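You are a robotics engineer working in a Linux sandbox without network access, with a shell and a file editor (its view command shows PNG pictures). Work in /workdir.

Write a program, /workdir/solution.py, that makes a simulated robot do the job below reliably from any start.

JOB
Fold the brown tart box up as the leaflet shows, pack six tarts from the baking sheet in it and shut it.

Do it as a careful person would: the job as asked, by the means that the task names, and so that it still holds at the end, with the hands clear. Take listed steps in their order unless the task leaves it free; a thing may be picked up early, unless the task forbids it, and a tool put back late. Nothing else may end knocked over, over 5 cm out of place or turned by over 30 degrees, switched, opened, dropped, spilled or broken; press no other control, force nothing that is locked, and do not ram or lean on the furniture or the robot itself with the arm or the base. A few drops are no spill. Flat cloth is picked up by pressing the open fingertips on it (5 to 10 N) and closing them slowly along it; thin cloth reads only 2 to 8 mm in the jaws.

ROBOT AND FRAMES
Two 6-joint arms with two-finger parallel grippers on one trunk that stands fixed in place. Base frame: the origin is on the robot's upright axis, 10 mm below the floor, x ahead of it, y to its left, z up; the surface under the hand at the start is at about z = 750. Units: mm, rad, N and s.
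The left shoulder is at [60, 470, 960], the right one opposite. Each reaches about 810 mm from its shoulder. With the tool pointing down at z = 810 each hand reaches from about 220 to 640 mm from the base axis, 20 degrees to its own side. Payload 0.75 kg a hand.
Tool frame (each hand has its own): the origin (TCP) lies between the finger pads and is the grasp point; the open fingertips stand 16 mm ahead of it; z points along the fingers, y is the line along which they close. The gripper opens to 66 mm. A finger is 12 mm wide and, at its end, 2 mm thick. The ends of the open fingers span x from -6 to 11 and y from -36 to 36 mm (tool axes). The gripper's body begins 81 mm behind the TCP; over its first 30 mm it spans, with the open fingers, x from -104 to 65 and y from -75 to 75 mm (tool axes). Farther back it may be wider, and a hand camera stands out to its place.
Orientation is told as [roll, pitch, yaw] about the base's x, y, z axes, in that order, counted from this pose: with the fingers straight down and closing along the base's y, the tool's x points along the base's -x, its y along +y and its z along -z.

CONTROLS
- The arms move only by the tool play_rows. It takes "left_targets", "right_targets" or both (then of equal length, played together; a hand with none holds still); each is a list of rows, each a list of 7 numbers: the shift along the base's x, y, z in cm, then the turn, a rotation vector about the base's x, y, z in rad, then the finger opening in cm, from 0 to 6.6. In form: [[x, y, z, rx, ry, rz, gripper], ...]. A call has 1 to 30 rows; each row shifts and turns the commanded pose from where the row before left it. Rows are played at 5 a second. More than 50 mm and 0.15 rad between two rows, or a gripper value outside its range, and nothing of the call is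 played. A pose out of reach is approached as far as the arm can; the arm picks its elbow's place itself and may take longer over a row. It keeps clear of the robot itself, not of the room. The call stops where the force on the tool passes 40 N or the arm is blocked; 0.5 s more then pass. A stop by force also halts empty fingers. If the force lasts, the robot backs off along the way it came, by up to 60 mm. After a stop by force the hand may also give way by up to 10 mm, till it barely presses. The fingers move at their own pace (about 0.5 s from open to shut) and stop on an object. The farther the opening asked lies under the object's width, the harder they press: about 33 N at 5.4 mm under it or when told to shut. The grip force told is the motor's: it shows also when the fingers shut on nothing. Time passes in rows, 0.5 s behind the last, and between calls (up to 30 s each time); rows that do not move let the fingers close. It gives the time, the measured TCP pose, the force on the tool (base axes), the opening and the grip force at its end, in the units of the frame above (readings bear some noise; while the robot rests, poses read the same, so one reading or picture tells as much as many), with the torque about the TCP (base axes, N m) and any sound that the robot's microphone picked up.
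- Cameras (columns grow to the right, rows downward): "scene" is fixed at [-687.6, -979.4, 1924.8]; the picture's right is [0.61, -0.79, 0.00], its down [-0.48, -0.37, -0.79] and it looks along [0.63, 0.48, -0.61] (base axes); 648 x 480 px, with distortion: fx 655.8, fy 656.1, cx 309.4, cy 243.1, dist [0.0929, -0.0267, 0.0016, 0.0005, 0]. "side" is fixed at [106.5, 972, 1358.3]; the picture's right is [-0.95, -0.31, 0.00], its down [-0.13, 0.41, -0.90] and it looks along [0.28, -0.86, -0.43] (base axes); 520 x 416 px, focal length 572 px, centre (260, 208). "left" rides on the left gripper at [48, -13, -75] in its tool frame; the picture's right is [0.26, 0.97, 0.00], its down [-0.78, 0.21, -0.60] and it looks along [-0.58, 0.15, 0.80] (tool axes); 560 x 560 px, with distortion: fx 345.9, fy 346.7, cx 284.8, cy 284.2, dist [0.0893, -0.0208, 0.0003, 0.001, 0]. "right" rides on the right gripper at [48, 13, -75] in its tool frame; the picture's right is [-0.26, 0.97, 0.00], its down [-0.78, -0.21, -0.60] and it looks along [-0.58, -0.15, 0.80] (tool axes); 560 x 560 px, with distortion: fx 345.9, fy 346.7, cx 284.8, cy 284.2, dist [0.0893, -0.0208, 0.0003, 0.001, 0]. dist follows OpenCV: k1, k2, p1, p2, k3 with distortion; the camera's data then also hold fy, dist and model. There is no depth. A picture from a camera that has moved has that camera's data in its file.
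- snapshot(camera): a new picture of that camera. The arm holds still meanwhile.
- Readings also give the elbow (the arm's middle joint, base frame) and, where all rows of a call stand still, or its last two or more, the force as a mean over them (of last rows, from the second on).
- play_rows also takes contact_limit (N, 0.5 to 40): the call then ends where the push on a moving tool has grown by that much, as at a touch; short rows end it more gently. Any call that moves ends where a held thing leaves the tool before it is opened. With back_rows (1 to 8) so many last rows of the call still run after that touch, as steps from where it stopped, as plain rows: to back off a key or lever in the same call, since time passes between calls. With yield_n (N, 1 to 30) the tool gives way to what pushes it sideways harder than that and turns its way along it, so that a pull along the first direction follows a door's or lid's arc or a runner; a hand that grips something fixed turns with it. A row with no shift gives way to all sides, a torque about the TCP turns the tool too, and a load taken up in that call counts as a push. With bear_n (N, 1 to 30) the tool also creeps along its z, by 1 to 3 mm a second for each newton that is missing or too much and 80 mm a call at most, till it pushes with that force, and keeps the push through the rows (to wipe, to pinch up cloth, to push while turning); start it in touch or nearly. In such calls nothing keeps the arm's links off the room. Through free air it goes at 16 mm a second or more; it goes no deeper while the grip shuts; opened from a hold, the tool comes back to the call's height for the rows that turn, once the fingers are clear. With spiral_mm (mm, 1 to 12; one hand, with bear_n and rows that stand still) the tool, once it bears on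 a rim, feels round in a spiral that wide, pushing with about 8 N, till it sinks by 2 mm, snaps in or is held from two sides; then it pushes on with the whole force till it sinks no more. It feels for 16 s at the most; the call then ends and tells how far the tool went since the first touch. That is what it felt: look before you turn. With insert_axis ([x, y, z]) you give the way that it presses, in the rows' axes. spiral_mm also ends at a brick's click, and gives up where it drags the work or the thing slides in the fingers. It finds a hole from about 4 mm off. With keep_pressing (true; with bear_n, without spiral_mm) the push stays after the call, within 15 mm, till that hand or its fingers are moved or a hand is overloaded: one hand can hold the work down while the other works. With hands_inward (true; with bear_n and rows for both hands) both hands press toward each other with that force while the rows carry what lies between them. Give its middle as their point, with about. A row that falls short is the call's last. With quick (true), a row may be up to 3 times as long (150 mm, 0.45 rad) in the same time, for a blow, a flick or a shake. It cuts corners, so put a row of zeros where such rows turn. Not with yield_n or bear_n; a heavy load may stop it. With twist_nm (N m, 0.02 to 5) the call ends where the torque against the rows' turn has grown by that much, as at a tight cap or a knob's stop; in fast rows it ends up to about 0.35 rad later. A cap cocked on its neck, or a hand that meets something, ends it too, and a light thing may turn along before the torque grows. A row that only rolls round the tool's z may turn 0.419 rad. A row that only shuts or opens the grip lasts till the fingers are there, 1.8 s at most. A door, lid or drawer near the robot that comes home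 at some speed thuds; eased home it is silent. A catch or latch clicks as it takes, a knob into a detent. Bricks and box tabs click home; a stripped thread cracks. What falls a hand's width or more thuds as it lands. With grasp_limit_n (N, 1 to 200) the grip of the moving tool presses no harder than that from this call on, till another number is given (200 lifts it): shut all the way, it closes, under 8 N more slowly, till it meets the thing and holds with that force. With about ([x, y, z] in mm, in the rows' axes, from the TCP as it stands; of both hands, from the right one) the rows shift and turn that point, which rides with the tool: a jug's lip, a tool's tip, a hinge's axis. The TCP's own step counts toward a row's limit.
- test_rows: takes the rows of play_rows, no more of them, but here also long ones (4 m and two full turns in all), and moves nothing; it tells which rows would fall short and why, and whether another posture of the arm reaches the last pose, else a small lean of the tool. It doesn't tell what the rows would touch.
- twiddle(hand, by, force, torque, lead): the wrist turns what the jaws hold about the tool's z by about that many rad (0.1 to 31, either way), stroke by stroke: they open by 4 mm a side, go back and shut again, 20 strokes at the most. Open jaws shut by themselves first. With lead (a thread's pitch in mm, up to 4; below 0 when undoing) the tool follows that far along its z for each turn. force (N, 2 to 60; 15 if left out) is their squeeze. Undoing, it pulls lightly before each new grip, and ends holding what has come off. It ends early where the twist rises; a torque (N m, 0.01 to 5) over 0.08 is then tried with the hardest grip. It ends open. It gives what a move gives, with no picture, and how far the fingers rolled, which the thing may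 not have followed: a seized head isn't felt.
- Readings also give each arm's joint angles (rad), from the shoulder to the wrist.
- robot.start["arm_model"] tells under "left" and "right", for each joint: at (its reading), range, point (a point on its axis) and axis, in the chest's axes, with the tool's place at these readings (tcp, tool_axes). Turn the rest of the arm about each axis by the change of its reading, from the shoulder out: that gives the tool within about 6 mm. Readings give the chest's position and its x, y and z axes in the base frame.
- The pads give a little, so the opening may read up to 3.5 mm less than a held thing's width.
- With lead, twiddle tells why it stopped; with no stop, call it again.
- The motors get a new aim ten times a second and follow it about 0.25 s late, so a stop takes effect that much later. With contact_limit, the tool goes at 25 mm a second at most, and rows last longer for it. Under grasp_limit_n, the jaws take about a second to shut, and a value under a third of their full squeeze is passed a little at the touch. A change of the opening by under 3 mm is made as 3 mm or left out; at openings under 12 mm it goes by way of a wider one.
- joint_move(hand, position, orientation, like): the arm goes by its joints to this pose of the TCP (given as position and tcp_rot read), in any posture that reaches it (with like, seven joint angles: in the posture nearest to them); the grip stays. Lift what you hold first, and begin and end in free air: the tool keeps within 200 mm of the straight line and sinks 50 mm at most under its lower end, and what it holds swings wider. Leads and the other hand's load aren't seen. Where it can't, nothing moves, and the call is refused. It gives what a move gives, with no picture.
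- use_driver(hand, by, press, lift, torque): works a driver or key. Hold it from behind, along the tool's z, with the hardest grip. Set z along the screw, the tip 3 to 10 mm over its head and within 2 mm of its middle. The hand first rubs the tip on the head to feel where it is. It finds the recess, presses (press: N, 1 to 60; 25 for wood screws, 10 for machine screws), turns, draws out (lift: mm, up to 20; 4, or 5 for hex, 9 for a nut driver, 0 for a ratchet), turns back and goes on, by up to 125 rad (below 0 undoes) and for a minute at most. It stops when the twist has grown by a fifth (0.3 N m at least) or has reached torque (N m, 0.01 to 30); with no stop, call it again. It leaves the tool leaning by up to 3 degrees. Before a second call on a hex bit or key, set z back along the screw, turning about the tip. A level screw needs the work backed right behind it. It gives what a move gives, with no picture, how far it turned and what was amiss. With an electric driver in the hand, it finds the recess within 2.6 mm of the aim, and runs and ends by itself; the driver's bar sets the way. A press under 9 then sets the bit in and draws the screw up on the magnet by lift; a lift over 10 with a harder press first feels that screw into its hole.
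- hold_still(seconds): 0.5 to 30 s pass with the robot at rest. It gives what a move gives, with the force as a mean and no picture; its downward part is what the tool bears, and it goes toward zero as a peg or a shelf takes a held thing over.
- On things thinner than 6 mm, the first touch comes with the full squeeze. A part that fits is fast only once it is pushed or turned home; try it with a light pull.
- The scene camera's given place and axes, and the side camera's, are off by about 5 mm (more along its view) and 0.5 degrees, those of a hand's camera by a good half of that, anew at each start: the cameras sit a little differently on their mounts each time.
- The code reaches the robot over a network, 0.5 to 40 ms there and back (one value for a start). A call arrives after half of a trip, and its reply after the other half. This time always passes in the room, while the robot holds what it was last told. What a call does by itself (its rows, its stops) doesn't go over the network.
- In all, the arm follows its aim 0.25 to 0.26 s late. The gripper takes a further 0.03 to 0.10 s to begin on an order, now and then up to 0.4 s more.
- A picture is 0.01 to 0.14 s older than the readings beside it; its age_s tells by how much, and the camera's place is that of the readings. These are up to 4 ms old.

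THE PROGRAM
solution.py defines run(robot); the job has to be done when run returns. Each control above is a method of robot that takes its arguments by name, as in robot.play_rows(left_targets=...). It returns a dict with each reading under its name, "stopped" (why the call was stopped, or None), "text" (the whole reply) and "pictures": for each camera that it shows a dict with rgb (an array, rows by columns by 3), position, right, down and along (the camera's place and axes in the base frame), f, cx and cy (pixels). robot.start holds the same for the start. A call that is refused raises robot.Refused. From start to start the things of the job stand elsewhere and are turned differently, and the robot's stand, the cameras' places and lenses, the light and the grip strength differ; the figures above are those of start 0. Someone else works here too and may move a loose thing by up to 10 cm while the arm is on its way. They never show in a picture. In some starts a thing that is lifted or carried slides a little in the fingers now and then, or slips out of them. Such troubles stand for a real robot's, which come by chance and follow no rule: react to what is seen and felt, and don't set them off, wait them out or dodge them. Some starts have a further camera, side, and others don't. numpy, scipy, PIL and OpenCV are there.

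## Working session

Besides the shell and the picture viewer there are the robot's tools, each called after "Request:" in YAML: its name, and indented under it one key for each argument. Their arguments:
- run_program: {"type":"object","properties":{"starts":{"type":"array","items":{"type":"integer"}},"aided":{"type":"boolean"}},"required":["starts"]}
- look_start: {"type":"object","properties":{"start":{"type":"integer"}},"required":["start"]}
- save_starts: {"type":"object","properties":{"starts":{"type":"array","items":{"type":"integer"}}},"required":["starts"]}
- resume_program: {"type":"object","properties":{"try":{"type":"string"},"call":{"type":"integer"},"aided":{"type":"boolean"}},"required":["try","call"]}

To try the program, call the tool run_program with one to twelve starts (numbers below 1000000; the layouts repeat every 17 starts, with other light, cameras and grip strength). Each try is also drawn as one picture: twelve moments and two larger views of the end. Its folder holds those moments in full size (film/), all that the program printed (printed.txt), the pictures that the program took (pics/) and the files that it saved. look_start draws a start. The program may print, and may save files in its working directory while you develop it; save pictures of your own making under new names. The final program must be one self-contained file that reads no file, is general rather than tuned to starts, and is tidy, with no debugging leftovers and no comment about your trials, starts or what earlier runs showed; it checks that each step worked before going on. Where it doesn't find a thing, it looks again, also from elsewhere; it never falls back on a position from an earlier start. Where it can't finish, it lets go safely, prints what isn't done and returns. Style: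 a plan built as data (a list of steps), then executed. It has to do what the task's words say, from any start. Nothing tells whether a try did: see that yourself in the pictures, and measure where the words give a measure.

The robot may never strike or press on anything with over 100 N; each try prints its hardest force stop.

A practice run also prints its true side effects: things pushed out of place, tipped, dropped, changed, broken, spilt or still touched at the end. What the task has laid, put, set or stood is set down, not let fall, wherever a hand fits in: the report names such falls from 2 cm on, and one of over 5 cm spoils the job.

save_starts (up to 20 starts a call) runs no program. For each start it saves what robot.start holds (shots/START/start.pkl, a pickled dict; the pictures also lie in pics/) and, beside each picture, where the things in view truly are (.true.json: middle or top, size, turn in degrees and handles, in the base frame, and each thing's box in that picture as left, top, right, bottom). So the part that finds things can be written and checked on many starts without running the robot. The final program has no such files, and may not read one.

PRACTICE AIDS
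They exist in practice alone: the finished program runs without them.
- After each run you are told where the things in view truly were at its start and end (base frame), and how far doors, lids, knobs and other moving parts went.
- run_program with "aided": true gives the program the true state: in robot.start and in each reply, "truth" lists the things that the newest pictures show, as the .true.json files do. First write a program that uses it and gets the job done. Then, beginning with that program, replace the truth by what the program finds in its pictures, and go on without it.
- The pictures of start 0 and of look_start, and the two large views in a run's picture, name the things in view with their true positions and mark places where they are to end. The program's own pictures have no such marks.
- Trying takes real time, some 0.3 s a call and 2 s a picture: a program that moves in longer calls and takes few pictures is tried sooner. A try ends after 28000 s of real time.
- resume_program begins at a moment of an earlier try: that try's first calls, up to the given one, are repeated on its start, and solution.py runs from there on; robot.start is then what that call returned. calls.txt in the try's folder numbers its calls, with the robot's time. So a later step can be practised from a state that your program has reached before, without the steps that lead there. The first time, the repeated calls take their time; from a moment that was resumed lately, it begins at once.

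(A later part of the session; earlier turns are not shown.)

Request:
run_program:
  starts: [136,137,139,145,147,148,150,151,152,143,138,140]
  aided: true

```text
start 136: the program ran to its end; ended at 2777 s after 1567 calls; force stops 0; side effects: none; picture: runs/095_start136/film.png
truly, at the start (base frame, mm): brown tart box middle [293.0, -237.0, 751.0], turned 176.0 degrees; tart middle [535.0, 5.0, 764.0], turned -140.0 degrees; brown tart box inside top [293.0, -238.0, 753.0], turned 176.0 degrees; tart middle [558.0, 76.0, 764.0], turned 146.0 degrees; tart middle [460.0, 29.0, 764.0], turned -103.0 degrees; tart middle [506.0, 173.0, 764.0], turned 109.0 degrees; tart middle [483.0, 101.0, 764.0], turned -177.0 degrees; tart middle [581.0, 148.0, 764.0], turned 72.0 degrees; brown tart box left front ear middle [433.0, -139.0, 751.0], turned to -0.0 degrees (shut 90.0, open 0.0); brown tart box left side middle [425.0, -246.0, 751.0], turned to 0.0 degrees (shut 90.0, open 0.0); brown tart box front wall middle [301.0, -130.0, 751.0], turned to -0.0 degrees (shut 90.0, open 0.0); brown tart box wall top middle [303.0, -101.0, 751.0], turned to -0.0 degrees (shut 90.0, open 0.0); brown tart box inner wall middle [305.0, -72.0, 751.0], turned to -0.0 degrees (shut 90.0, open 0.0); brown tart box left back ear middle [417.0, -353.0, 751.0], turned to 0.0 degrees (shut 90.0, open 0.0); brown tart box back wall middle [285.0, -344.0, 751.0], turned to -0.0 degrees (shut 90.0, open 0.0); baking sheet middle [520.0, 89.0, 755.0], turned 162.0 degrees
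truly, at the end (base frame, mm): brown tart box middle [303.0, -81.0, 751.0], turned -175.0 degrees; tart middle [366.0, -114.0, 763.0], turned 107.0 degrees; brown tart box inside top [303.0, -82.0, 753.0], turned -175.0 degrees; tart middle [246.0, -125.0, 763.0], turned -164.0 degrees; tart middle [312.0, -120.0, 763.0], turned -138.0 degrees; tart middle [361.0, -53.0, 763.0], turned 51.0 degrees; tart middle [240.0, -65.0, 763.0], turned 75.0 degrees; tart middle [308.0, -55.0, 763.0], turned -82.0 degrees; tart box leaflet middle [722.0, -306.0, 883.0], turned -101.0 degrees; brown tart box left back ear middle [387.0, -152.0, 777.0], turned to 89.5 degrees (shut 90.0, open 0.0); brown tart box back wall middle [310.0, -163.0, 777.0], turned to 87.6 degrees (shut 90.0, open 0.0); brown tart box left lid wing middle [405.0, -76.0, 782.0], turned to 89.8 degrees (shut 90.0, open 0.0); brown tart box left side middle [409.0, -72.0, 777.0], turned to 89.7 degrees (shut 90.0, open 0.0); brown tart box lid middle [303.0, -88.0, 801.0], turned to 93.1 degrees (shut 90.0, open 0.0); brown tart box right lid wing middle [201.0, -93.0, 782.0], turned to 87.9 degrees (shut 90.0, open 0.0); brown tart box right side middle [196.0, -90.0, 777.0], turned to 89.3 degrees (shut 90.0, open 0.0)
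truly, parts that move: brown tart box left front ear turns from 90 (shut) to 0 (open) degrees: -0 at the start, -43.6 to 133.8 on the way, 89.6 at the end; brown tart box left side turns from 90 (shut) to 0 (open) degrees: 0 at the start, 0 to 150.5 on the way, 89.7 at the end; brown tart box front wall turns from 90 (shut) to 0 (open) degrees: -0 at the start, -0.1 to 90.7 on the way, 89.5 at the end; brown tart box wall top turns from 90 (shut) to 0 (open) degrees: -0 at the start, -0.4 to 80.6 on the way, 80.2 at the end; brown tart box inner wall turns from 90 (shut) to 0 (open) degrees: -0 at the start, -0 to 144.9 on the way, 98.8 at the end; brown tart box left back ear turns from 90 (shut) to 0 (open) degrees: 0 at the start, -43.5 to 161.2 on the way, 89.5 at the end; brown tart box back wall turns from 90 (shut) to 0 (open) degrees: -0 at the start, -0.8 to 89.1 on the way, 87.6 at the end; brown tart box right front ear turns from 90 (shut) to 0 (open) degrees: -0 at the start, -17.1 to 143.7 on the way, 89.6 at the end

start 137: the program ran to its end; ended at 2726 s after 1647 calls; force stops 0; side effects: none; picture: runs/095_start137/film.png
truly, at the start (base frame, mm): brown tart box middle [304.0, -206.0, 732.0], turned 179.0 degrees; tart middle [448.0, 218.0, 745.0], turned 49.0 degrees; brown tart box inside top [304.0, -208.0, 734.0], turned 179.0 degrees; tart middle [373.0, 202.0, 745.0], turned 123.0 degrees; tart middle [314.0, 110.0, 745.0], turned 160.0 degrees; tart middle [464.0, 142.0, 745.0], turned 12.0 degrees; tart middle [298.0, 187.0, 745.0], turned -163.0 degrees; tart middle [389.0, 126.0, 745.0], turned 86.0 degrees; brown tart box front wall middle [306.0, -99.0, 732.0], turned to -0.0 degrees (shut 90.0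, open 0.0); brown tart box wall top middle [307.0, -70.0, 732.0], turned to -0.0 degrees (shut 90.0, open 0.0); brown tart box inner wall middle [308.0, -42.0, 732.0], turned to -0.0 degrees (shut 90.0, open 0.0); baking sheet middle [381.0, 164.0, 736.0], turned 102.0 degrees; brown tart box left front ear middle [438.0, -102.0, 732.0], turned to -0.0 degrees (shut 90.0, open 0.0); brown tart box left side middle [437.0, -209.0, 732.0], turned to 0.0 degrees (shut 90.0, open 0.0); brown tart box right front ear middle [175.0, -96.0, 732.0], turned to -0.0 degrees (shut 90.0, open 0.0); brown tart box right side middle [172.0, -204.0, 732.0], turned to 0.0 degrees (shut 90.0, open 0.0)
truly, at the end (base frame, mm): brown tart box middle [373.0, -39.0, 732.0], turned -174.0 degrees; tart middle [436.0, -70.0, 744.0], turned 140.0 degrees; brown tart box inside top [373.0, -41.0, 734.0], turned -174.0 degrees; tart middle [317.0, -80.0, 744.0], turned 43.0 degrees; tart middle [380.0, -73.0, 744.0], turned 106.0 degrees; tart middle [430.0, -7.0, 744.0], turned -163.0 degrees; tart middle [311.0, -19.0, 744.0], turned 60.0 degrees; tart middle [372.0, -15.0, 744.0], turned 22.0 degrees; tart box leaflet middle [671.0, -212.0, 863.0], turned -87.0 degrees; brown tart box left back ear middle [458.0, -109.0, 758.0], turned to 89.7 degrees (shut 90.0, open 0.0); brown tart box back wall middle [381.0, -122.0, 758.0], turned to 87.6 degrees (shut 90.0, open 0.0); brown tart box right back ear middle [304.0, -126.0, 757.0], turned to 89.5 degrees (shut 90.0, open 0.0); baking sheet middle [381.0, 164.0, 736.0], turned 102.0 degrees; brown tart box left lid wing middle [475.0, -33.0, 761.0], turned to 89.6 degrees (shut 90.0, open 0.0); brown tart box left side middle [479.0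, -28.0, 758.0], turned to 89.5 degrees (shut 90.0, open 0.0); brown tart box lid middle [373.0, -46.0, 781.0], turned to 94.0 degrees (shut 90.0, open 0.0)
truly, parts that move: brown tart box front wall turns from 90 (shut) to 0 (open) degrees: -0 at the start, -0.1 to 94.2 on the way, 89.6 at the end; brown tart box wall top turns from 90 (shut) to 0 (open) degrees: -0 at the start, -0.4 to 80.9 on the way, 79.2 at the end; brown tart box inner wall turns from 90 (shut) to 0 (open) degrees: -0 at the start, -0 to 150.1 on the way, 100.7 at the end; brown tart box left front ear turns from 90 (shut) to 0 (open) degrees: -0 at the start, -12.6 to 141.1 on the way, 89.6 at the end; brown tart box left side turns from 90 (shut) to 0 (open) degrees: 0 at the start, 0 to 140.7 on the way, 89.5 at the end; brown tart box right front ear turns from 90 (shut) to 0 (open) degrees: -0 at the start, -23.9 to 142.2 on the way, 89.6 at the end; brown tart box right side turns from 90 (shut) to 0 (open) degrees: 0 at the start, 0 to 144.9 on the way, 91.1 at the end; brown tart box back wall turns from 90 (shut) to 0 (open) degrees: -0 at the start, -0.8 to 90.1 on the way, 87.6 at the end

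start 139: the program crashed; ended at 2082 s after 1264 calls; force stops 1, the hardest at 46 N; side effects: none; picture: runs/095_start139/film.png
truly, at the start (base frame, mm): brown tart box middle [368.0, -193.0, 733.0], turned 163.0 degrees; tart middle [423.0, 132.0, 746.0], turned -90.0 degrees; brown tart box inside top [367.0, -195.0, 734.0], turned 163.0 degrees; tart middle [501.0, 281.0, 746.0], turned 95.0 degrees; tart middle [424.0, 207.0, 746.0], turned -16.0 degrees; tart middle [500.0, 131.0, 746.0], turned -53.0 degrees; tart middle [500.0, 206.0, 746.0], turned 21.0 degrees; tart middle [424.0, 281.0, 746.0], turned 58.0 degrees; brown tart box right front ear middle [272.0, -52.0, 733.0], turned to -0.0 degrees (shut 90.0, open 0.0); brown tart box right side middle [241.0, -155.0, 733.0], turned to 0.0 degrees (shut 90.0, open 0.0); brown tart box front wall middle [399.0, -90.0, 733.0], turned to -0.0 degrees (shut 90.0, open 0.0); brown tart box wall top middle [407.0, -63.0, 733.0], turned to -0.0 degrees (shut 90.0, open 0.0); brown tart box inner wall middle [415.0, -36.0, 733.0], turned to -0.0 degrees (shut 90.0, open 0.0); baking sheet middle [462.0, 206.0, 736.0], turned 0.0 degrees; brown tart box right back ear middle [210.0, -257.0, 733.0], turned to 0.0 degrees (shut 90.0, open 0.0); brown tart box back wall middle [337.0, -296.0, 733.0], turned to -0.0 degrees (shut 90.0, open 0.0)
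truly, at the end (base frame, mm): brown tart box middle [344.0, -70.0, 733.0], turned 175.0 degrees; tart middle [423.0, 132.0, 746.0], turned -90.0 degrees; brown tart box inside top [344.0, -71.0, 734.0], turned 175.0 degrees; tart middle [501.0, 281.0, 746.0], turned 95.0 degrees; tart middle [424.0, 207.0, 746.0], turned -16.0 degrees; tart middle [500.0, 131.0, 746.0], turned -53.0 degrees; tart middle [500.0, 206.0, 746.0], turned 21.0 degrees; tart middle [424.0, 281.0, 746.0], turned 58.0 degrees; brown tart box left lid wing middle [430.0, -265.0, 812.0], turned to 90.7 degrees (shut 90.0, open 0.0); brown tart box wall top middle [351.0, 8.0, 784.0], turned to 82.1 degrees (shut 90.0, open 0.0); brown tart box lid flap middle [322.0, -332.0, 850.0], turned to 56.8 degrees (shut 90.0, open 0.0); brown tart box front wall middle [351.0, 12.0, 758.0], turned to 89.5 degrees (shut 90.0, open 0.0); brown tart box inner wall middle [350.0, 5.0, 759.0], turned to 97.0 degrees (shut 90.0, open 0.0); brown tart box left front ear middle [427.0, 2.0, 758.0], turned to 89.6 degrees (shut 90.0, open 0.0); brown tart box lid middle [328.0, -263.0, 793.0], turned to -0.2 degrees (shut 90.0, open 0.0); baking sheet middle [462.0, 206.0, 736.0], turned 0.0 degrees
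truly, parts that move: brown tart box right front ear turns from 90 (shut) to 0 (open) degrees: -0 at the start, -30.9 to 148.5 on the way, 89.6 at the end; brown tart box right side turns from 90 (shut) to 0 (open) degrees: 0 at the start, 0 to 147.6 on the way, 90.3 at the end; brown tart box front wall turns from 90 (shut) to 0 (open) degrees: -0 at the start, -0.1 to 90.6 on the way, 89.5 at the end; brown tart box wall top turns from 90 (shut) to 0 (open) degrees: -0 at the start, -0.4 to 82.4 on the way, 82.1 at the end; brown tart box inner wall turns from 90 (shut) to 0 (open) degrees: -0 at the start, -0 to 134.4 on the way, 97 at the end; brown tart box right back ear turns from 90 (shut) to 0 (open) degrees: 0 at the start, -30.8 to 163.2 on the way, 95.3 at the end; brown tart box back wall turns from 90 (shut) to 0 (open) degrees: -0 at the start, -0.1 to 0.4 on the way, 0.1 at the end; brown tart box right lid wing turns from 90 (shut) to 0 (open) degrees: 0 at the start, 0 to 167.4 on the way, 98.3 at the end
Traceback (most recent call last):
  File "solution.py", line 1948, in run
    def run(robot): dev_run(robot)
                    ~~~~~~~^^^^^^^
  File "solution.py", line 1936, in dev_run
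    try: step.action(m,*step.details)
         ~~~~~~~~~~~^^^^^^^^^^^^^^^^^
  File "solution.py", line 1573, in fold
    self.look(outcome)
    ~~~~~~~~~^^^^^^^^^
  File "solution.py", line 1401, in look
    self.park(self.left)
    ~~~~~~~~~^^^^^^^^^^^
  File "solution.py", line 845, in park
    self.travel(arm, pose)
    ~~~~~~~~~~~^^^^^^^^^^^
  File "solution.py", line 840, in travel
    self.swing(arm, max(routes)[2], pose)
    ~~~~~~~~~~^^^^^^^^^^^^^^^^^^^^^^^^^^^
  File "solution.py", line 315, in swing
    self.play(arm, [(q, pose) for q in postures[1:]])
    ~~~~~~~~~^^^^^^^^^^^^^^^^^^^^^^^^^^^^^^^^^^^^^^^^
  File "solution.py", line 293, in play
    raise Stopped(reason)
<run_path>.Stopped: the arm fell short

start 145: the program ran to its end; ended at 2765 s after 1642 calls; force stops 0; side effects: none; picture: runs/095_start145/film.png
truly, at the start (base frame, mm): brown tart box middle [338.0, -264.0, 744.0], turned -152.0 degrees; tart middle [428.0, 162.0, 757.0], turned -171.0 degrees; brown tart box inside top [339.0, -266.0, 746.0], turned -152.0 degrees; tart middle [325.0, 196.0, 757.0], turned 152.0 degrees; tart middle [397.0, 229.0, 757.0], turned 115.0 degrees; tart middle [356.0, 129.0, 757.0], turned -134.0 degrees; tart middle [459.0, 95.0, 757.0], turned -97.0 degrees; tart middle [386.0, 62.0, 757.0], turned -60.0 degrees; baking sheet middle [392.0, 145.0, 748.0], turned -155.0 degrees; brown tart box left front ear middle [405.0, -108.0, 744.0], turned to -0.0 degrees (shut 90.0, open 0.0); brown tart box left side middle [455.0, -203.0, 744.0], turned to 0.0 degrees (shut 90.0, open 0.0); brown tart box front wall middle [289.0, -169.0, 744.0], turned to -0.0 degrees (shut 90.0, open 0.0); brown tart box wall top middle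 [275.0, -144.0, 744.0], turned to -0.0 degrees (shut 90.0, open 0.0); brown tart box inner wall middle [262.0, -118.0, 744.0], turned to -0.0 degrees (shut 90.0, open 0.0); brown tart box left back ear middle [505.0, -297.0, 744.0], turned to 0.0 degrees (shut 90.0, open 0.0); brown tart box back wall middle [388.0, -359.0, 744.0], turned to -0.0 degrees (shut 90.0, open 0.0)
truly, at the end (base frame, mm): brown tart box middle [344.0, -100.0, 744.0], turned 180.0 degrees; tart middle [405.0, -137.0, 756.0], turned -104.0 degrees; brown tart box inside top [344.0, -102.0, 746.0], turned 180.0 degrees; tart middle [283.0, -138.0, 756.0], turned 72.0 degrees; tart middle [346.0, -139.0, 756.0], turned 165.0 degrees; tart middle [405.0, -75.0, 756.0], turned -163.0 degrees; tart middle [282.0, -69.0, 756.0], turned -50.0 degrees; tart middle [343.0, -73.0, 756.0], turned -87.0 degrees; brown tart box left back ear middle [421.0, -179.0, 769.0], turned to 89.5 degrees (shut 90.0, open 0.0); tart box leaflet middle [738.0, -245.0, 875.0], turned -84.0 degrees; brown tart box back wall middle [343.0, -183.0, 770.0], turned to 87.7 degrees (shut 90.0, open 0.0); brown tart box left lid wing middle [447.0, -106.0, 772.0], turned to 88.0 degrees (shut 90.0, open 0.0); brown tart box left side middle [450.0, -101.0, 770.0], turned to 90.3 degrees (shut 90.0, open 0.0); brown tart box lid middle [344.0, -107.0, 792.0], turned to 94.8 degrees (shut 90.0, open 0.0); brown tart box right back ear middle [266.0, -178.0, 769.0], turned to 89.5 degrees (shut 90.0, open 0.0); baking sheet middle [410.0, 149.0, 748.0], turned -148.0 degrees
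truly, parts that move: brown tart box left front ear turns from 90 (shut) to 0 (open) degrees: -0 at the start, -16.6 to 137.1 on the way, 89.6 at the end; brown tart box left side turns from 90 (shut) to 0 (open) degrees: 0 at the start, 0 to 141.9 on the way, 90.3 at the end; brown tart box front wall turns from 90 (shut) to 0 (open) degrees: -0 at the start, -0.5 to 90.6 on the way, 89.5 at the end; brown tart box wall top turns from 90 (shut) to 0 (open) degrees: -0 at the start, -1.1 to 82 on the way, 80.6 at the end; brown tart box inner wall turns from 90 (shut) to 0 (open) degrees: -0 at the start, -0 to 142.4 on the way, 98.5 at the end; brown tart box left back ear turns from 90 (shut) to 0 (open) degrees: 0 at the start, -16.6 to 165.7 on the way, 89.5 at the end; brown tart box back wall turns from 90 (shut) to 0 (open) degrees: -0 at the start, -0.2 to 90.5 on the way, 87.7 at the end; brown tart box right front ear turns from 90 (shut) to 0 (open) degrees: -0 at the start, -39.8 to 146.7 on the way, 89.6 at the end

start 147: the program ran to its end; ended at 2512 s after 1515 calls; force stops 2, the hardest at 58 N; side effects: none; picture: runs/095_start147/film.png
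truly, at the start (base frame, mm): brown tart box middle [341.0, -203.0, 746.0], turned 167.0 degrees; tart middle [506.0, 239.0, 759.0], turned 75.0 degrees; brown tart box inside top [341.0, -205.0, 748.0], turned 167.0 degrees; tart middle [477.0, 158.0, 759.0], turned 1.0 degrees; tart middle [406.0, 184.0, 759.0], turned -36.0 degrees; tart middle [435.0, 265.0, 759.0], turned 38.0 degrees; tart middle [449.0, 77.0, 759.0], turned -73.0 degrees; tart middle [377.0, 103.0, 759.0], turned -110.0 degrees; brown tart box front wall middle [366.0, -99.0, 746.0], turned to -0.0 degrees (shut 90.0, open 0.0); brown tart box wall top middle [372.0, -70.0, 746.0], turned to -0.0 degrees (shut 90.0, open 0.0); brown tart box inner wall middle [379.0, -43.0, 746.0], turned to -0.0 degrees (shut 90.0, open 0.0); brown tart box right front ear middle [237.0, -68.0, 746.0], turned to -0.0 degrees (shut 90.0, open 0.0); brown tart box right side middle [213.0, -173.0, 746.0], turned to 0.0 degrees (shut 90.0, open 0.0); brown tart box left front ear middle [494.0, -128.0, 746.0], turned to -0.0 degrees (shut 90.0, open 0.0); baking sheet middle [442.0, 171.0, 750.0], turned -20.0 degrees; brown tart box left side middle [470.0, -233.0, 746.0], turned to 0.0 degrees (shut 90.0, open 0.0)
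truly, at the end (base frame, mm): brown tart box middle [328.0, -55.0, 746.0], turned 177.0 degrees; tart middle [387.0, -96.0, 758.0], turned -120.0 degrees; brown tart box inside top [328.0, -57.0, 748.0], turned 177.0 degrees; tart middle [269.0, -90.0, 758.0], turned -115.0 degrees; tart middle [330.0, -92.0, 758.0], turned 13.0 degrees; tart middle [388.0, -35.0, 758.0], turned 66.0 degrees; tart middle [269.0, -28.0, 758.0], turned 40.0 degrees; tart middle [329.0, -29.0, 758.0], turned -72.0 degrees; tart box leaflet middle [683.0, -337.0, 877.0], turned -96.0 degrees; brown tart box left back ear middle [402.0, -138.0, 772.0], turned to 89.5 degrees (shut 90.0, open 0.0); brown tart box back wall middle [323.0, -138.0, 772.0], turned to 87.6 degrees (shut 90.0, open 0.0); brown tart box left lid wing middle [430.0, -65.0, 776.0], turned to 88.3 degrees (shut 90.0, open 0.0); brown tart box left side middle [434.0, -61.0, 772.0], turned to 89.4 degrees (shut 90.0, open 0.0); brown tart box lid middle [327.0, -62.0, 796.0], turned to 93.4 degrees (shut 90.0, open 0.0); baking sheet middle [442.0, 171.0, 750.0], turned -20.0 degrees; brown tart box left front ear middle [409.0, 19.0, 772.0], turned to 89.6 degrees (shut 90.0, open 0.0)
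truly, parts that move: brown tart box front wall turns from 90 (shut) to 0 (open) degrees: -0 at the start, -0.1 to 90.6 on the way, 89.5 at the end; brown tart box wall top turns from 90 (shut) to 0 (open) degrees: -0 at the start, -0.3 to 81.2 on the way, 79.6 at the end; brown tart box inner wall turns from 90 (shut) to 0 (open) degrees: -0 at the start, -0 to 150 on the way, 99.5 at the end; brown tart box right front ear turns from 90 (shut) to 0 (open) degrees: -0 at the start, -40.1 to 148.8 on the way, 89.6 at the end; brown tart box right side turns from 90 (shut) to 0 (open) degrees: 0 at the start, 0 to 149.7 on the way, 90.4 at the end; brown tart box left front ear turns from 90 (shut) to 0 (open) degrees: -0 at the start, -35 to 137.1 on the way, 89.6 at the end; brown tart box left side turns from 90 (shut) to 0 (open) degrees: 0 at the start, 0 to 148.4 on the way, 89.4 at the end; brown tart box back wall turns from 90 (shut) to 0 (open) degrees: -0 at the start, -0.1 to 90.1 on the way, 87.6 at the end

start 148: the program ran to its end; ended at 2678 s after 1662 calls; force stops 0; side effects: none; picture: runs/095_start148/film.png
truly, at the start (base frame, mm): brown tart box middle [403.0, -92.0, 746.0], turned 166.0 degrees; tart middle [402.0, 291.0, 759.0], turned -9.0 degrees; brown tart box inside top [402.0, -94.0, 748.0], turned 166.0 degrees; tart middle [411.0, 215.0, 759.0], turned -83.0 degrees; tart middle [486.0, 301.0, 759.0], turned 28.0 degrees; tart middle [477.0, 377.0, 759.0], turned 102.0 degrees; tart middle [495.0, 224.0, 759.0], turned -46.0 degrees; tart middle [393.0, 367.0, 759.0], turned 65.0 degrees; brown tart box right front ear middle [301.0, 44.0, 746.0], turned to -0.0 degrees (shut 90.0, open 0.0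); brown tart box right side middle [275.0, -60.0, 746.0], turned to 0.0 degrees (shut 90.0, open 0.0); brown tart box front wall middle [429.0, 12.0, 746.0], turned to -0.0 degrees (shut 90.0, open 0.0); brown tart box wall top middle [436.0, 40.0, 746.0], turned to -0.0 degrees (shut 90.0, open 0.0); brown tart box inner wall middle [442.0, 68.0, 746.0], turned to -0.0 degrees (shut 90.0, open 0.0); brown tart box right back ear middle [249.0, -164.0, 746.0], turned to 0.0 degrees (shut 90.0, open 0.0); baking sheet middle [444.0, 296.0, 750.0], turned 7.0 degrees; brown tart box back wall middle [377.0, -196.0, 746.0], turned to -0.0 degrees (shut 90.0, open 0.0)
truly, at the end (base frame, mm): brown tart box middle [350.0, -45.0, 746.0], turned -179.0 degrees; tart middle [411.0, -83.0, 758.0], turned 1.0 degrees; brown tart box inside top [350.0, -47.0, 748.0], turned -179.0 degrees; tart middle [287.0, -82.0, 758.0], turned -15.0 degrees; tart middle [352.0, -81.0, 758.0], turned 112.0 degrees; tart middle [410.0, -20.0, 758.0], turned -83.0 degrees; tart middle [291.0, -19.0, 758.0], turned 28.0 degrees; tart middle [350.0, -17.0, 758.0], turned -36.0 degrees; brown tart box left back ear middle [429.0, -122.0, 772.0], turned to 89.7 degrees (shut 90.0, open 0.0); baking sheet middle [444.0, 296.0, 750.0], turned 7.0 degrees; brown tart box back wall middle [351.0, -128.0, 772.0], turned to 87.7 degrees (shut 90.0, open 0.0); brown tart box left lid wing middle [452.0, -48.0, 775.0], turned to 89.4 degrees (shut 90.0, open 0.0); brown tart box left side middle [456.0, -43.0, 772.0], turned to 89.6 degrees (shut 90.0, open 0.0); brown tart box right back ear middle [273.0, -126.0, 772.0], turned to 89.5 degrees (shut 90.0, open 0.0); brown tart box lid middle [350.0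, -53.0, 794.0], turned to 94.5 degrees (shut 90.0, open 0.0); plunger work board middle [654.0, -416.0, 608.0], turned -83.0 degrees
truly, parts that move: brown tart box right front ear turns from 90 (shut) to 0 (open) degrees: -0 at the start, -27.9 to 149.7 on the way, 89.6 at the end; brown tart box right side turns from 90 (shut) to 0 (open) degrees: 0 at the start, 0 to 146.7 on the way, 89.6 at the end; brown tart box front wall turns from 90 (shut) to 0 (open) degrees: -0 at the start, -0.1 to 90.6 on the way, 89.5 at the end; brown tart box wall top turns from 90 (shut) to 0 (open) degrees: -0 at the start, -0.4 to 80 on the way, 79.5 at the end; brown tart box inner wall turns from 90 (shut) to 0 (open) degrees: -0 at the start, -0 to 147.6 on the way, 99.6 at the end; brown tart box right back ear turns from 90 (shut) to 0 (open) degrees: 0 at the start, -27.9 to 156.7 on the way, 89.5 at the end; brown tart box back wall turns from 90 (shut) to 0 (open) degrees: -0 at the start, -0.1 to 90.5 on the way, 87.7 at the end; brown tart box right lid wing turns from 90 (shut) to 0 (open) degrees: 0 at the start, 0 to 158.2 on the way, 92 at the end

start 150: the program ran to its end; ended at 2414 s after 1461 calls; force stops 0; side effects: none; picture: runs/095_start150/film.png
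truly, at the start (base frame, mm): brown tart box middle [276.0, -85.0, 744.0], turned 166.0 degrees; tart middle [488.0, 234.0, 758.0], turned -17.0 degrees; brown tart box inside top [276.0, -87.0, 746.0], turned 166.0 degrees; tart middle [372.0, 255.0, 758.0], turned 20.0 degrees; tart middle [423.0, 186.0, 758.0], turned -54.0 degrees; tart middle [322.0, 324.0, 758.0], turned 94.0 degrees; tart middle [438.0, 303.0, 758.0], turned 57.0 degrees; tart middle [387.0, 372.0, 758.0], turned 131.0 degrees; brown tart box front wall middle [302.0, 19.0, 744.0], turned to -0.0 degrees (shut 90.0, open 0.0); brown tart box wall top middle [309.0, 47.0, 744.0], turned to -0.0 degrees (shut 90.0, open 0.0); brown tart box inner wall middle [316.0, 74.0, 744.0], turned to -0.0 degrees (shut 90.0, open 0.0); brown tart box right front ear middle [174.0, 51.0, 744.0], turned to -0.0 degrees (shut 90.0, open 0.0); brown tart box left front ear middle [431.0, -13.0, 744.0], turned to -0.0 degrees (shut 90.0, open 0.0); brown tart box right side middle [148.0, -53.0, 744.0], turned to -0.0 degrees (shut 90.0, open 0.0); brown tart box left side middle [405.0, -117.0, 744.0], turned to 0.0 degrees (shut 90.0, open 0.0); baking sheet middle [405.0, 279.0, 748.0], turned 36.0 degrees
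truly, at the end (base frame, mm): brown tart box middle [349.0, -31.0, 744.0], turned 179.0 degrees; tart middle [409.0, -69.0, 757.0], turned 28.0 degrees; brown tart box inside top [349.0, -33.0, 746.0], turned 179.0 degrees; tart middle [289.0, -61.0, 757.0], turned 50.0 degrees; tart middle [351.0, -67.0, 757.0], turned 67.0 degrees; tart middle [408.0, -5.0, 757.0], turned -18.0 degrees; tart middle [288.0, -4.0, 757.0], turned 93.0 degrees; tart middle [347.0, -3.0, 757.0], turned -43.0 degrees; brown tart box left back ear middle [425.0, -111.0, 770.0], turned to 89.7 degrees (shut 90.0, open 0.0); baking sheet middle [405.0, 279.0, 748.0], turned 36.0 degrees; brown tart box back wall middle [347.0, -114.0, 770.0], turned to 87.6 degrees (shut 90.0, open 0.0); tart box leaflet middle [691.0, -110.0, 875.0], turned -90.0 degrees; brown tart box left lid wing middle [450.0, -37.0, 774.0], turned to 90.6 degrees (shut 90.0, open 0.0); brown tart box left side middle [455.0, -33.0, 770.0], turned to 89.4 degrees (shut 90.0, open 0.0); brown tart box lid middle [348.0, -38.0, 794.0], turned to 93.2 degrees (shut 90.0, open 0.0); brown tart box wall top middle [350.0, 48.0, 796.0], turned to 80.2 degrees (shut 90.0, open 0.0)
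truly, parts that move: brown tart box front wall turns from 90 (shut) to 0 (open) degrees: -0 at the start, -0.3 to 90.6 on the way, 89.5 at the end; brown tart box wall top turns from 90 (shut) to 0 (open) degrees: -0 at the start, -1.6 to 80.5 on the way, 80.2 at the end; brown tart box inner wall turns from 90 (shut) to 0 (open) degrees: -0 at the start, -0 to 139.5 on the way, 98.9 at the end; brown tart box right front ear turns from 90 (shut) to 0 (open) degrees: -0 at the start, -27.9 to 141.4 on the way, 89.6 at the end; brown tart box left front ear turns from 90 (shut) to 0 (open) degrees: -0 at the start, -23.6 to 133.5 on the way, 89.6 at the end; brown tart box right side turns from 90 (shut) to 0 (open) degrees: -0 at the start, -0 to 146.7 on the way, 89.8 at the end; brown tart box left side turns from 90 (shut) to 0 (open) degrees: 0 at the start, 0 to 144.8 on the way, 89.4 at the end; brown tart box back wall turns from 90 (shut) to 0 (open) degrees: -0 at the start, -0.3 to 90.5 on the way, 87.6 at the end

start 151: the program ran to its end; ended at 2529 s after 1613 calls; force stops 2, the hardest at 40 N; side effects: none; picture: runs/095_start151/film.png
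truly, at the start (base frame, mm): brown tart box middle [346.0, -71.0, 735.0], turned 162.0 degrees; tart middle [367.0, 355.0, 749.0], turned 88.0 degrees; brown tart box inside top [346.0, -73.0, 737.0], turned 162.0 degrees; tart middle [274.0, 240.0, 749.0], turned -124.0 degrees; tart middle [426.0, 307.0, 749.0], turned 51.0 degrees; tart middle [333.0, 192.0, 749.0], turned -161.0 degrees; tart middle [320.0, 298.0, 749.0], turned 162.0 degrees; tart middle [380.0, 250.0, 749.0], turned 125.0 degrees; brown tart box front wall middle [379.0, 31.0, 735.0], turned to -0.0 degrees (shut 90.0, open 0.0); brown tart box wall top middle [388.0, 59.0, 735.0], turned to -0.0 degrees (shut 90.0, open 0.0); brown tart box inner wall middle [397.0, 86.0, 735.0], turned to -0.0 degrees (shut 90.0, open 0.0); brown tart box right front ear middle [254.0, 72.0, 735.0], turned to -0.0 degrees (shut 90.0, open 0.0); brown tart box right side middle [220.0, -30.0, 735.0], turned to 0.0 degrees (shut 90.0, open 0.0); brown tart box left front ear middle [505.0, -9.0, 735.0], turned to -0.0 degrees (shut 90.0, open 0.0); brown tart box left side middle [472.0, -112.0, 735.0], turned to 0.0 degrees (shut 90.0, open 0.0); brown tart box back wall middle [313.0, -173.0, 735.0], turned to -0.0 degrees (shut 90.0, open 0.0)
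truly, at the end (base frame, mm): brown tart box middle [356.0, -34.0, 735.0], turned 178.0 degrees; tart middle [417.0, -73.0, 748.0], turned -168.0 degrees; brown tart box inside top [356.0, -36.0, 737.0], turned 178.0 degrees; tart middle [297.0, -68.0, 748.0], turned 156.0 degrees; tart middle [356.0, -69.0, 748.0], turned 109.0 degrees; tart middle [415.0, -7.0, 748.0], turned 155.0 degrees; tart middle [299.0, -11.0, 748.0], turned 52.0 degrees; tart middle [358.0, -8.0, 748.0], turned -150.0 degrees; baking sheet middle [350.0, 274.0, 739.0], turned 141.0 degrees; brown tart box left back ear middle [432.0, -114.0, 761.0], turned to 89.8 degrees (shut 90.0, open 0.0); brown tart box back wall middle [354.0, -116.0, 761.0], turned to 87.7 degrees (shut 90.0, open 0.0); brown tart box left lid wing middle [458.0, -41.0, 763.0], turned to 90.7 degrees (shut 90.0, open 0.0); tart box leaflet middle [691.0, -65.0, 867.0], turned -66.0 degrees; brown tart box left side middle [463.0, -37.0, 761.0], turned to 89.6 degrees (shut 90.0, open 0.0); brown tart box lid middle [356.0, -41.0, 783.0], turned to 94.7 degrees (shut 90.0, open 0.0); brown tart box wall top middle [359.0, 45.0, 787.0], turned to 81.7 degrees (shut 90.0, open 0.0)
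truly, parts that move: brown tart box front wall turns from 90 (shut) to 0 (open) degrees: -0 at the start, -0.3 to 90.6 on the way, 89.5 at the end; brown tart box wall top turns from 90 (shut) to 0 (open) degrees: -0 at the start, -0.6 to 81.9 on the way, 81.7 at the end; brown tart box inner wall turns from 90 (shut) to 0 (open) degrees: -0 at the start, -0 to 137.3 on the way, 97.4 at the end; brown tart box right front ear turns from 90 (shut) to 0 (open) degrees: -0 at the start, -36.8 to 150 on the way, 89.6 at the end; brown tart box right side turns from 90 (shut) to 0 (open) degrees: 0 at the start, 0 to 148.9 on the way, 89.9 at the end; brown tart box left front ear turns from 90 (shut) to 0 (open) degrees: -0 at the start, -17 to 135.3 on the way, 89.6 at the end; brown tart box left side turns from 90 (shut) to 0 (open) degrees: 0 at the start, 0 to 142.4 on the way, 89.6 at the end; brown tart box back wall turns from 90 (shut) to 0 (open) degrees: -0 at the start, -0.2 to 90.4 on the way, 87.7 at the end

start 152: the program ran to its end; ended at 2703 s after 1565 calls; force stops 0; side effects: none; picture: runs/095_start152/film.png
truly, at the start (base frame, mm): brown tart box middle [419.0, -265.0, 742.0], turned -170.0 degrees; tart middle [476.0, 145.0, 756.0], turned -79.0 degrees; brown tart box inside top [420.0, -267.0, 744.0], turned -170.0 degrees; tart middle [440.0, 40.0, 756.0], turned -116.0 degrees; tart middle [405.0, 109.0, 756.0], turned -153.0 degrees; tart middle [511.0, 77.0, 756.0], turned -42.0 degrees; tart middle [582.0, 113.0, 756.0], turned 32.0 degrees; tart middle [547.0, 181.0, 756.0], turned -5.0 degrees; brown tart box wall top middle [397.0, -131.0, 742.0], turned to -0.0 degrees (shut 90.0, open 0.0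); brown tart box inner wall middle [392.0, -103.0, 742.0], turned to -0.0 degrees (shut 90.0, open 0.0); brown tart box right front ear middle [271.0, -181.0, 742.0], turned to -0.0 degrees (shut 90.0, open 0.0); brown tart box front wall middle [402.0, -160.0, 742.0], turned to -0.0 degrees (shut 90.0, open 0.0); brown tart box right side middle [289.0, -287.0, 742.0], turned to 0.0 degrees (shut 90.0, open 0.0); baking sheet middle [493.0, 111.0, 746.0], turned -63.0 degrees; brown tart box left front ear middle [532.0, -137.0, 742.0], turned to -0.0 degrees (shut 90.0, open 0.0); brown tart box left side middle [550.0, -243.0, 742.0], turned to 0.0 degrees (shut 90.0, open 0.0)
truly, at the end (base frame, mm): brown tart box middle [340.0, -103.0, 742.0], turned -177.0 degrees; tart middle [402.0, -136.0, 755.0], turned -139.0 degrees; brown tart box inside top [340.0, -104.0, 744.0], turned -177.0 degrees; tart middle [285.0, -141.0, 755.0], turned -67.0 degrees; tart middle [345.0, -139.0, 755.0], turned -71.0 degrees; tart middle [400.0, -77.0, 755.0], turned -54.0 degrees; tart middle [277.0, -77.0, 755.0], turned -51.0 degrees; tart middle [338.0, -75.0, 755.0], turned -154.0 degrees; brown tart box left back ear middle [422.0, -177.0, 768.0], turned to 89.5 degrees (shut 90.0, open 0.0); brown tart box back wall middle [344.0, -185.0, 768.0], turned to 87.6 degrees (shut 90.0, open 0.0); tart box leaflet middle [787.0, -276.0, 874.0], turned -75.0 degrees; brown tart box left lid wing middle [442.0, -102.0, 772.0], turned to 90.2 degrees (shut 90.0, open 0.0); brown tart box left side middle [447.0, -98.0, 768.0], turned to 90.1 degrees (shut 90.0, open 0.0); brown tart box right back ear middle [266.0, -184.0, 767.0], turned to 89.5 degrees (shut 90.0, open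 0.0); brown tart box lid middle [341.0, -110.0, 792.0], turned to 93.4 degrees (shut 90.0, open 0.0); brown tart box right lid wing middle [242.0, -111.0, 773.0], turned to 99.5 degrees (shut 90.0, open 0.0)
truly, parts that move: brown tart box wall top turns from 90 (shut) to 0 (open) degrees: -0 at the start, -1.4 to 80.5 on the way, 80.1 at the end; brown tart box inner wall turns from 90 (shut) to 0 (open) degrees: -0 at the start, -0 to 142.4 on the way, 99 at the end; brown tart box right front ear turns from 90 (shut) to 0 (open) degrees: -0 at the start, -61.1 to 145.6 on the way, 89.6 at the end; brown tart box front wall turns from 90 (shut) to 0 (open) degrees: -0 at the start, -0.4 to 90.6 on the way, 89.5 at the end; brown tart box right side turns from 90 (shut) to 0 (open) degrees: 0 at the start, 0 to 155.5 on the way, 91.2 at the end; brown tart box left front ear turns from 90 (shut) to 0 (open) degrees: -0 at the start, -29.5 to 138.4 on the way, 89.6 at the end; brown tart box left side turns from 90 (shut) to 0 (open) degrees: 0 at the start, 0 to 147.3 on the way, 90.1 at the end; brown tart box right back ear turns from 90 (shut) to 0 (open) degrees: 0 at the start, -61.1 to 167 on the way, 89.5 at the end

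start 143: the program ran to its end; ended at 2854 s after 1682 calls; force stops 2, the hardest at 50 N; side effects: none; picture: runs/095_start143/film.png
truly, at the start (base frame, mm): brown tart box middle [359.0, -227.0, 742.0], turned -173.0 degrees; tart middle [471.0, 154.0, 755.0], turned -17.0 degrees; brown tart box inside top [359.0, -229.0, 743.0], turned -173.0 degrees; tart middle [420.0, 87.0, 755.0], turned -91.0 degrees; tart middle [453.0, 274.0, 755.0], turned 20.0 degrees; tart middle [402.0, 207.0, 755.0], turned -54.0 degrees; tart middle [350.0, 140.0, 755.0], turned -128.0 degrees; tart middle [523.0, 220.0, 755.0], turned 57.0 degrees; brown tart box inner wall middle [340.0, -64.0, 742.0], turned to -0.0 degrees (shut 90.0, open 0.0); brown tart box wall top middle [343.0, -92.0, 742.0], turned to -0.0 degrees (shut 90.0, open 0.0); brown tart box front wall middle [347.0, -121.0, 742.0], turned to -0.0 degrees (shut 90.0, open 0.0); brown tart box right front ear middle [216.0, -136.0, 742.0], turned to -0.0 degrees (shut 90.0, open 0.0); baking sheet middle [436.0, 180.0, 745.0], turned -38.0 degrees; brown tart box right side middle [228.0, -243.0, 742.0], turned to 0.0 degrees (shut 90.0, open 0.0); brown tart box left front ear middle [478.0, -105.0, 742.0], turned to -0.0 degrees (shut 90.0, open 0.0); brown tart box left side middle [491.0, -212.0, 742.0], turned to 0.0 degrees (shut 90.0, open 0.0)
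truly, at the end (base frame, mm): brown tart box middle [328.0, -56.0, 742.0], turned 177.0 degrees; tart middle [388.0, -96.0, 754.0], turned -34.0 degrees; brown tart box inside top [327.0, -58.0, 743.0], turned 177.0 degrees; tart middle [266.0, -89.0, 754.0], turned -97.0 degrees; tart middle [328.0, -92.0, 754.0], turned 31.0 degrees; tart middle [387.0, -35.0, 754.0], turned -138.0 degrees; tart middle [275.0, -28.0, 754.0], turned 58.0 degrees; tart middle [331.0, -29.0, 754.0], turned 0.0 degrees; tart box leaflet middle [659.0, -320.0, 873.0], turned -85.0 degrees; brown tart box left back ear middle [401.0, -139.0, 767.0], turned to 89.6 degrees (shut 90.0, open 0.0); brown tart box back wall middle [323.0, -138.0, 767.0], turned to 87.6 degrees (shut 90.0, open 0.0); brown tart box left lid wing middle [429.0, -66.0, 771.0], turned to 90.1 degrees (shut 90.0, open 0.0); brown tart box left side middle [434.0, -62.0, 767.0], turned to 89.5 degrees (shut 90.0, open 0.0); brown tart box lid middle [327.0, -63.0, 790.0], turned to 94.0 degrees (shut 90.0, open 0.0); baking sheet middle [436.0, 180.0, 745.0], turned -38.0 degrees; brown tart box left front ear middle [409.0, 18.0, 767.0], turned to 89.6 degrees (shut 90.0, open 0.0)
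truly, parts that move: brown tart box inner wall turns from 90 (shut) to 0 (open) degrees: -0 at the start, -0 to 139.7 on the way, 98.2 at the end; brown tart box wall top turns from 90 (shut) to 0 (open) degrees: -0 at the start, -2.5 to 82.3 on the way, 80.9 at the end; brown tart box front wall turns from 90 (shut) to 0 (open) degrees: -0 at the start, -1 to 90.6 on the way, 89.5 at the end; brown tart box right front ear turns from 90 (shut) to 0 (open) degrees: -0 at the start, -19.8 to 143 on the way, 89.6 at the end; brown tart box right side turns from 90 (shut) to 0 (open) degrees: 0 at the start, 0 to 143.5 on the way, 90.6 at the end; brown tart box left front ear turns from 90 (shut) to 0 (open) degrees: -0 at the start, -35.9 to 137.9 on the way, 89.6 at the end; brown tart box left side turns from 90 (shut) to 0 (open) degrees: 0 at the start, 0 to 148.7 on the way, 89.5 at the end; brown tart box right back ear turns from 90 (shut) to 0 (open) degrees: 0 at the start, -19.7 to 165.8 on the way, 89.5 at the end

start 138: the program ran to its end; ended at 3088 s after 1711 calls; force stops 1, the hardest at 40 N; side effects: none; picture: runs/095_start138/film.png
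truly, at the start (base frame, mm): brown tart box middle [328.0, -305.0, 740.0], turned 156.0 degrees; tart middle [569.0, 31.0, 754.0], turned -89.0 degrees; brown tart box inside top [328.0, -306.0, 741.0], turned 156.0 degrees; tart middle [503.0, -11.0, 754.0], turned -52.0 degrees; tart middle [421.0, 117.0, 754.0], turned 160.0 degrees; tart middle [528.0, 95.0, 754.0], turned -163.0 degrees; tart middle [462.0, 53.0, 754.0], turned -126.0 degrees; tart middle [487.0, 159.0, 754.0], turned 123.0 degrees; brown tart box wall top middle [383.0, -180.0, 740.0], turned to -0.0 degrees (shut 90.0, open 0.0); brown tart box inner wall middle [394.0, -154.0, 740.0], turned to -0.0 degrees (shut 90.0, open 0.0); brown tart box front wall middle [371.0, -206.0, 740.0], turned to -0.0 degrees (shut 90.0, open 0.0); brown tart box right front ear middle [250.0, -153.0, 740.0], turned to -0.0 degrees (shut 90.0, open 0.0); brown tart box left front ear middle [492.0, -259.0, 740.0], turned to -0.0 degrees (shut 90.0, open 0.0); baking sheet middle [495.0, 74.0, 744.0], turned -147.0 degrees; brown tart box right side middle [207.0, -252.0, 740.0], turned to 0.0 degrees (shut 90.0, open 0.0); brown tart box left side middle [449.0, -357.0, 740.0], turned to 0.0 degrees (shut 90.0, open 0.0)
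truly, at the end (base frame, mm): brown tart box middle [324.0, -65.0, 740.0], turned 179.0 degrees; tart middle [383.0, -102.0, 752.0], turned 122.0 degrees; brown tart box inside top [324.0, -67.0, 741.0], turned 179.0 degrees; tart middle [263.0, -97.0, 752.0], turned 152.0 degrees; tart middle [324.0, -101.0, 752.0], turned -155.0 degrees; tart middle [384.0, -45.0, 752.0], turned -130.0 degrees; tart middle [263.0, -39.0, 752.0], turned 159.0 degrees; tart middle [321.0, -45.0, 752.0], turned -53.0 degrees; tart box leaflet middle [644.0, -345.0, 871.0], turned -92.0 degrees; brown tart box left back ear middle [401.0, -144.0, 765.0], turned to 89.5 degrees (shut 90.0, open 0.0); brown tart box back wall middle [323.0, -147.0, 765.0], turned to 87.7 degrees (shut 90.0, open 0.0); brown tart box left lid wing middle [425.0, -70.0, 768.0], turned to 90.7 degrees (shut 90.0, open 0.0); brown tart box left side middle [430.0, -66.0, 765.0], turned to 89.7 degrees (shut 90.0, open 0.0); brown tart box lid middle [324.0, -72.0, 787.0], turned to 94.8 degrees (shut 90.0, open 0.0); brown tart box left front ear middle [402.0, 13.0, 765.0], turned to 89.6 degrees (shut 90.0, open 0.0); brown tart box right side middle [217.0, -64.0, 765.0], turned to 89.7 degrees (shut 90.0, open 0.0)
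truly, parts that move: brown tart box wall top turns from 90 (shut) to 0 (open) degrees: -0 at the start, -0.3 to 80.6 on the way, 78.9 at the end; brown tart box inner wall turns from 90 (shut) to 0 (open) degrees: -0 at the start, -0 to 148.5 on the way, 100.2 at the end; brown tart box front wall turns from 90 (shut) to 0 (open) degrees: -0 at the start, -0.1 to 90.6 on the way, 89.6 at the end; brown tart box right front ear turns from 90 (shut) to 0 (open) degrees: -0 at the start, -21.9 to 147 on the way, 89.6 at the end; brown tart box left front ear turns from 90 (shut) to 0 (open) degrees: -0 at the start, -18.8 to 132.7 on the way, 89.6 at the end; brown tart box right side turns from 90 (shut) to 0 (open) degrees: 0 at the start, 0 to 144.7 on the way, 89.7 at the end; brown tart box left side turns from 90 (shut) to 0 (open) degrees: 0 at the start, 0 to 143.1 on the way, 89.7 at the end; brown tart box right back ear turns from 90 (shut) to 0 (open) degrees: 0 at the start, -21.9 to 167.8 on the way, 89.5 at the end

start 140: the program ran to its end; ended at 3217 s after 1942 calls; force stops 2, the hardest at 41 N; side effects: none; picture: runs/095_start140/film.png
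truly, at the start (base frame, mm): brown tart box middle [330.0, -244.0, 735.0], turned 155.0 degrees; tart middle [431.0, 163.0, 749.0], turned 138.0 degrees; brown tart box inside top [330.0, -245.0, 737.0], turned 155.0 degrees; tart middle [353.0, 201.0, 749.0], turned 175.0 degrees; tart middle [398.0, 93.0, 749.0], turned -148.0 degrees; tart middle [319.0, 131.0, 749.0], turned -111.0 degrees; tart middle [465.0, 233.0, 749.0], turned 64.0 degrees; tart middle [386.0, 271.0, 749.0], turned 101.0 degrees; baking sheet middle [392.0, 182.0, 739.0], turned 154.0 degrees; brown tart box right front ear middle [255.0, -91.0, 735.0], turned to -0.0 degrees (shut 90.0, open 0.0); brown tart box wall top middle [387.0, -120.0, 735.0], turned to -0.0 degrees (shut 90.0, open 0.0); brown tart box front wall middle [375.0, -146.0, 735.0], turned to -0.0 degrees (shut 90.0, open 0.0); brown tart box right side middle [210.0, -189.0, 735.0], turned to 0.0 degrees (shut 90.0, open 0.0); brown tart box inner wall middle [399.0, -94.0, 735.0], turned to -0.0 degrees (shut 90.0, open 0.0); brown tart box right back ear middle [166.0, -286.0, 735.0], turned to 0.0 degrees (shut 90.0, open 0.0); brown tart box left front ear middle [495.0, -201.0, 735.0], turned to -0.0 degrees (shut 90.0, open 0.0)
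truly, at the end (base frame, mm): brown tart box middle [316.0, -62.0, 735.0], turned 180.0 degrees; tart middle [375.0, -98.0, 748.0], turned -140.0 degrees; brown tart box inside top [316.0, -63.0, 737.0], turned 180.0 degrees; tart middle [255.0, -97.0, 748.0], turned 95.0 degrees; tart middle [318.0, -98.0, 748.0], turned 113.0 degrees; tart middle [375.0, -38.0, 748.0], turned 138.0 degrees; tart middle [257.0, -34.0, 748.0], turned 64.0 degrees; tart middle [315.0, -35.0, 748.0], turned -138.0 degrees; tart box leaflet middle [626.0, -283.0, 866.0], turned -92.0 degrees; brown tart box left back ear middle [394.0, -141.0, 761.0], turned to 89.5 degrees (shut 90.0, open 0.0); brown tart box back wall middle [316.0, -144.0, 761.0], turned to 87.6 degrees (shut 90.0, open 0.0); baking sheet middle [392.0, 182.0, 739.0], turned 154.0 degrees; brown tart box left lid wing middle [418.0, -67.0, 764.0], turned to 89.7 degrees (shut 90.0, open 0.0); brown tart box left side middle [423.0, -62.0, 761.0], turned to 89.9 degrees (shut 90.0, open 0.0); brown tart box lid middle [316.0, -69.0, 784.0], turned to 94.1 degrees (shut 90.0, open 0.0); brown tart box right lid wing middle [215.0, -66.0, 764.0], turned to 92.1 degrees (shut 90.0, open 0.0)
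truly, parts that move: brown tart box right front ear turns from 90 (shut) to 0 (open) degrees: -0 at the start, -49.5 to 144.1 on the way, 89.6 at the end; brown tart box wall top turns from 90 (shut) to 0 (open) degrees: -0 at the start, -0.3 to 80.8 on the way, 79 at the end; brown tart box front wall turns from 90 (shut) to 0 (open) degrees: -0 at the start, -0.3 to 90.6 on the way, 89.6 at the end; brown tart box right side turns from 90 (shut) to 0 (open) degrees: 0 at the start, 0 to 152.2 on the way, 90.8 at the end; brown tart box inner wall turns from 90 (shut) to 0 (open) degrees: -0 at the start, -0 to 146 on the way, 100 at the end; brown tart box right back ear turns from 90 (shut) to 0 (open) degrees: 0 at the start, -49.5 to 166 on the way, 89.5 at the end; brown tart box left front ear turns from 90 (shut) to 0 (open) degrees: -0 at the start, -38.1 to 133.9 on the way, 89.6 at the end; brown tart box back wall turns from 90 (shut) to 0 (open) degrees: -0 at the start, -0.3 to 90.2 on the way, 87.6 at the end
```

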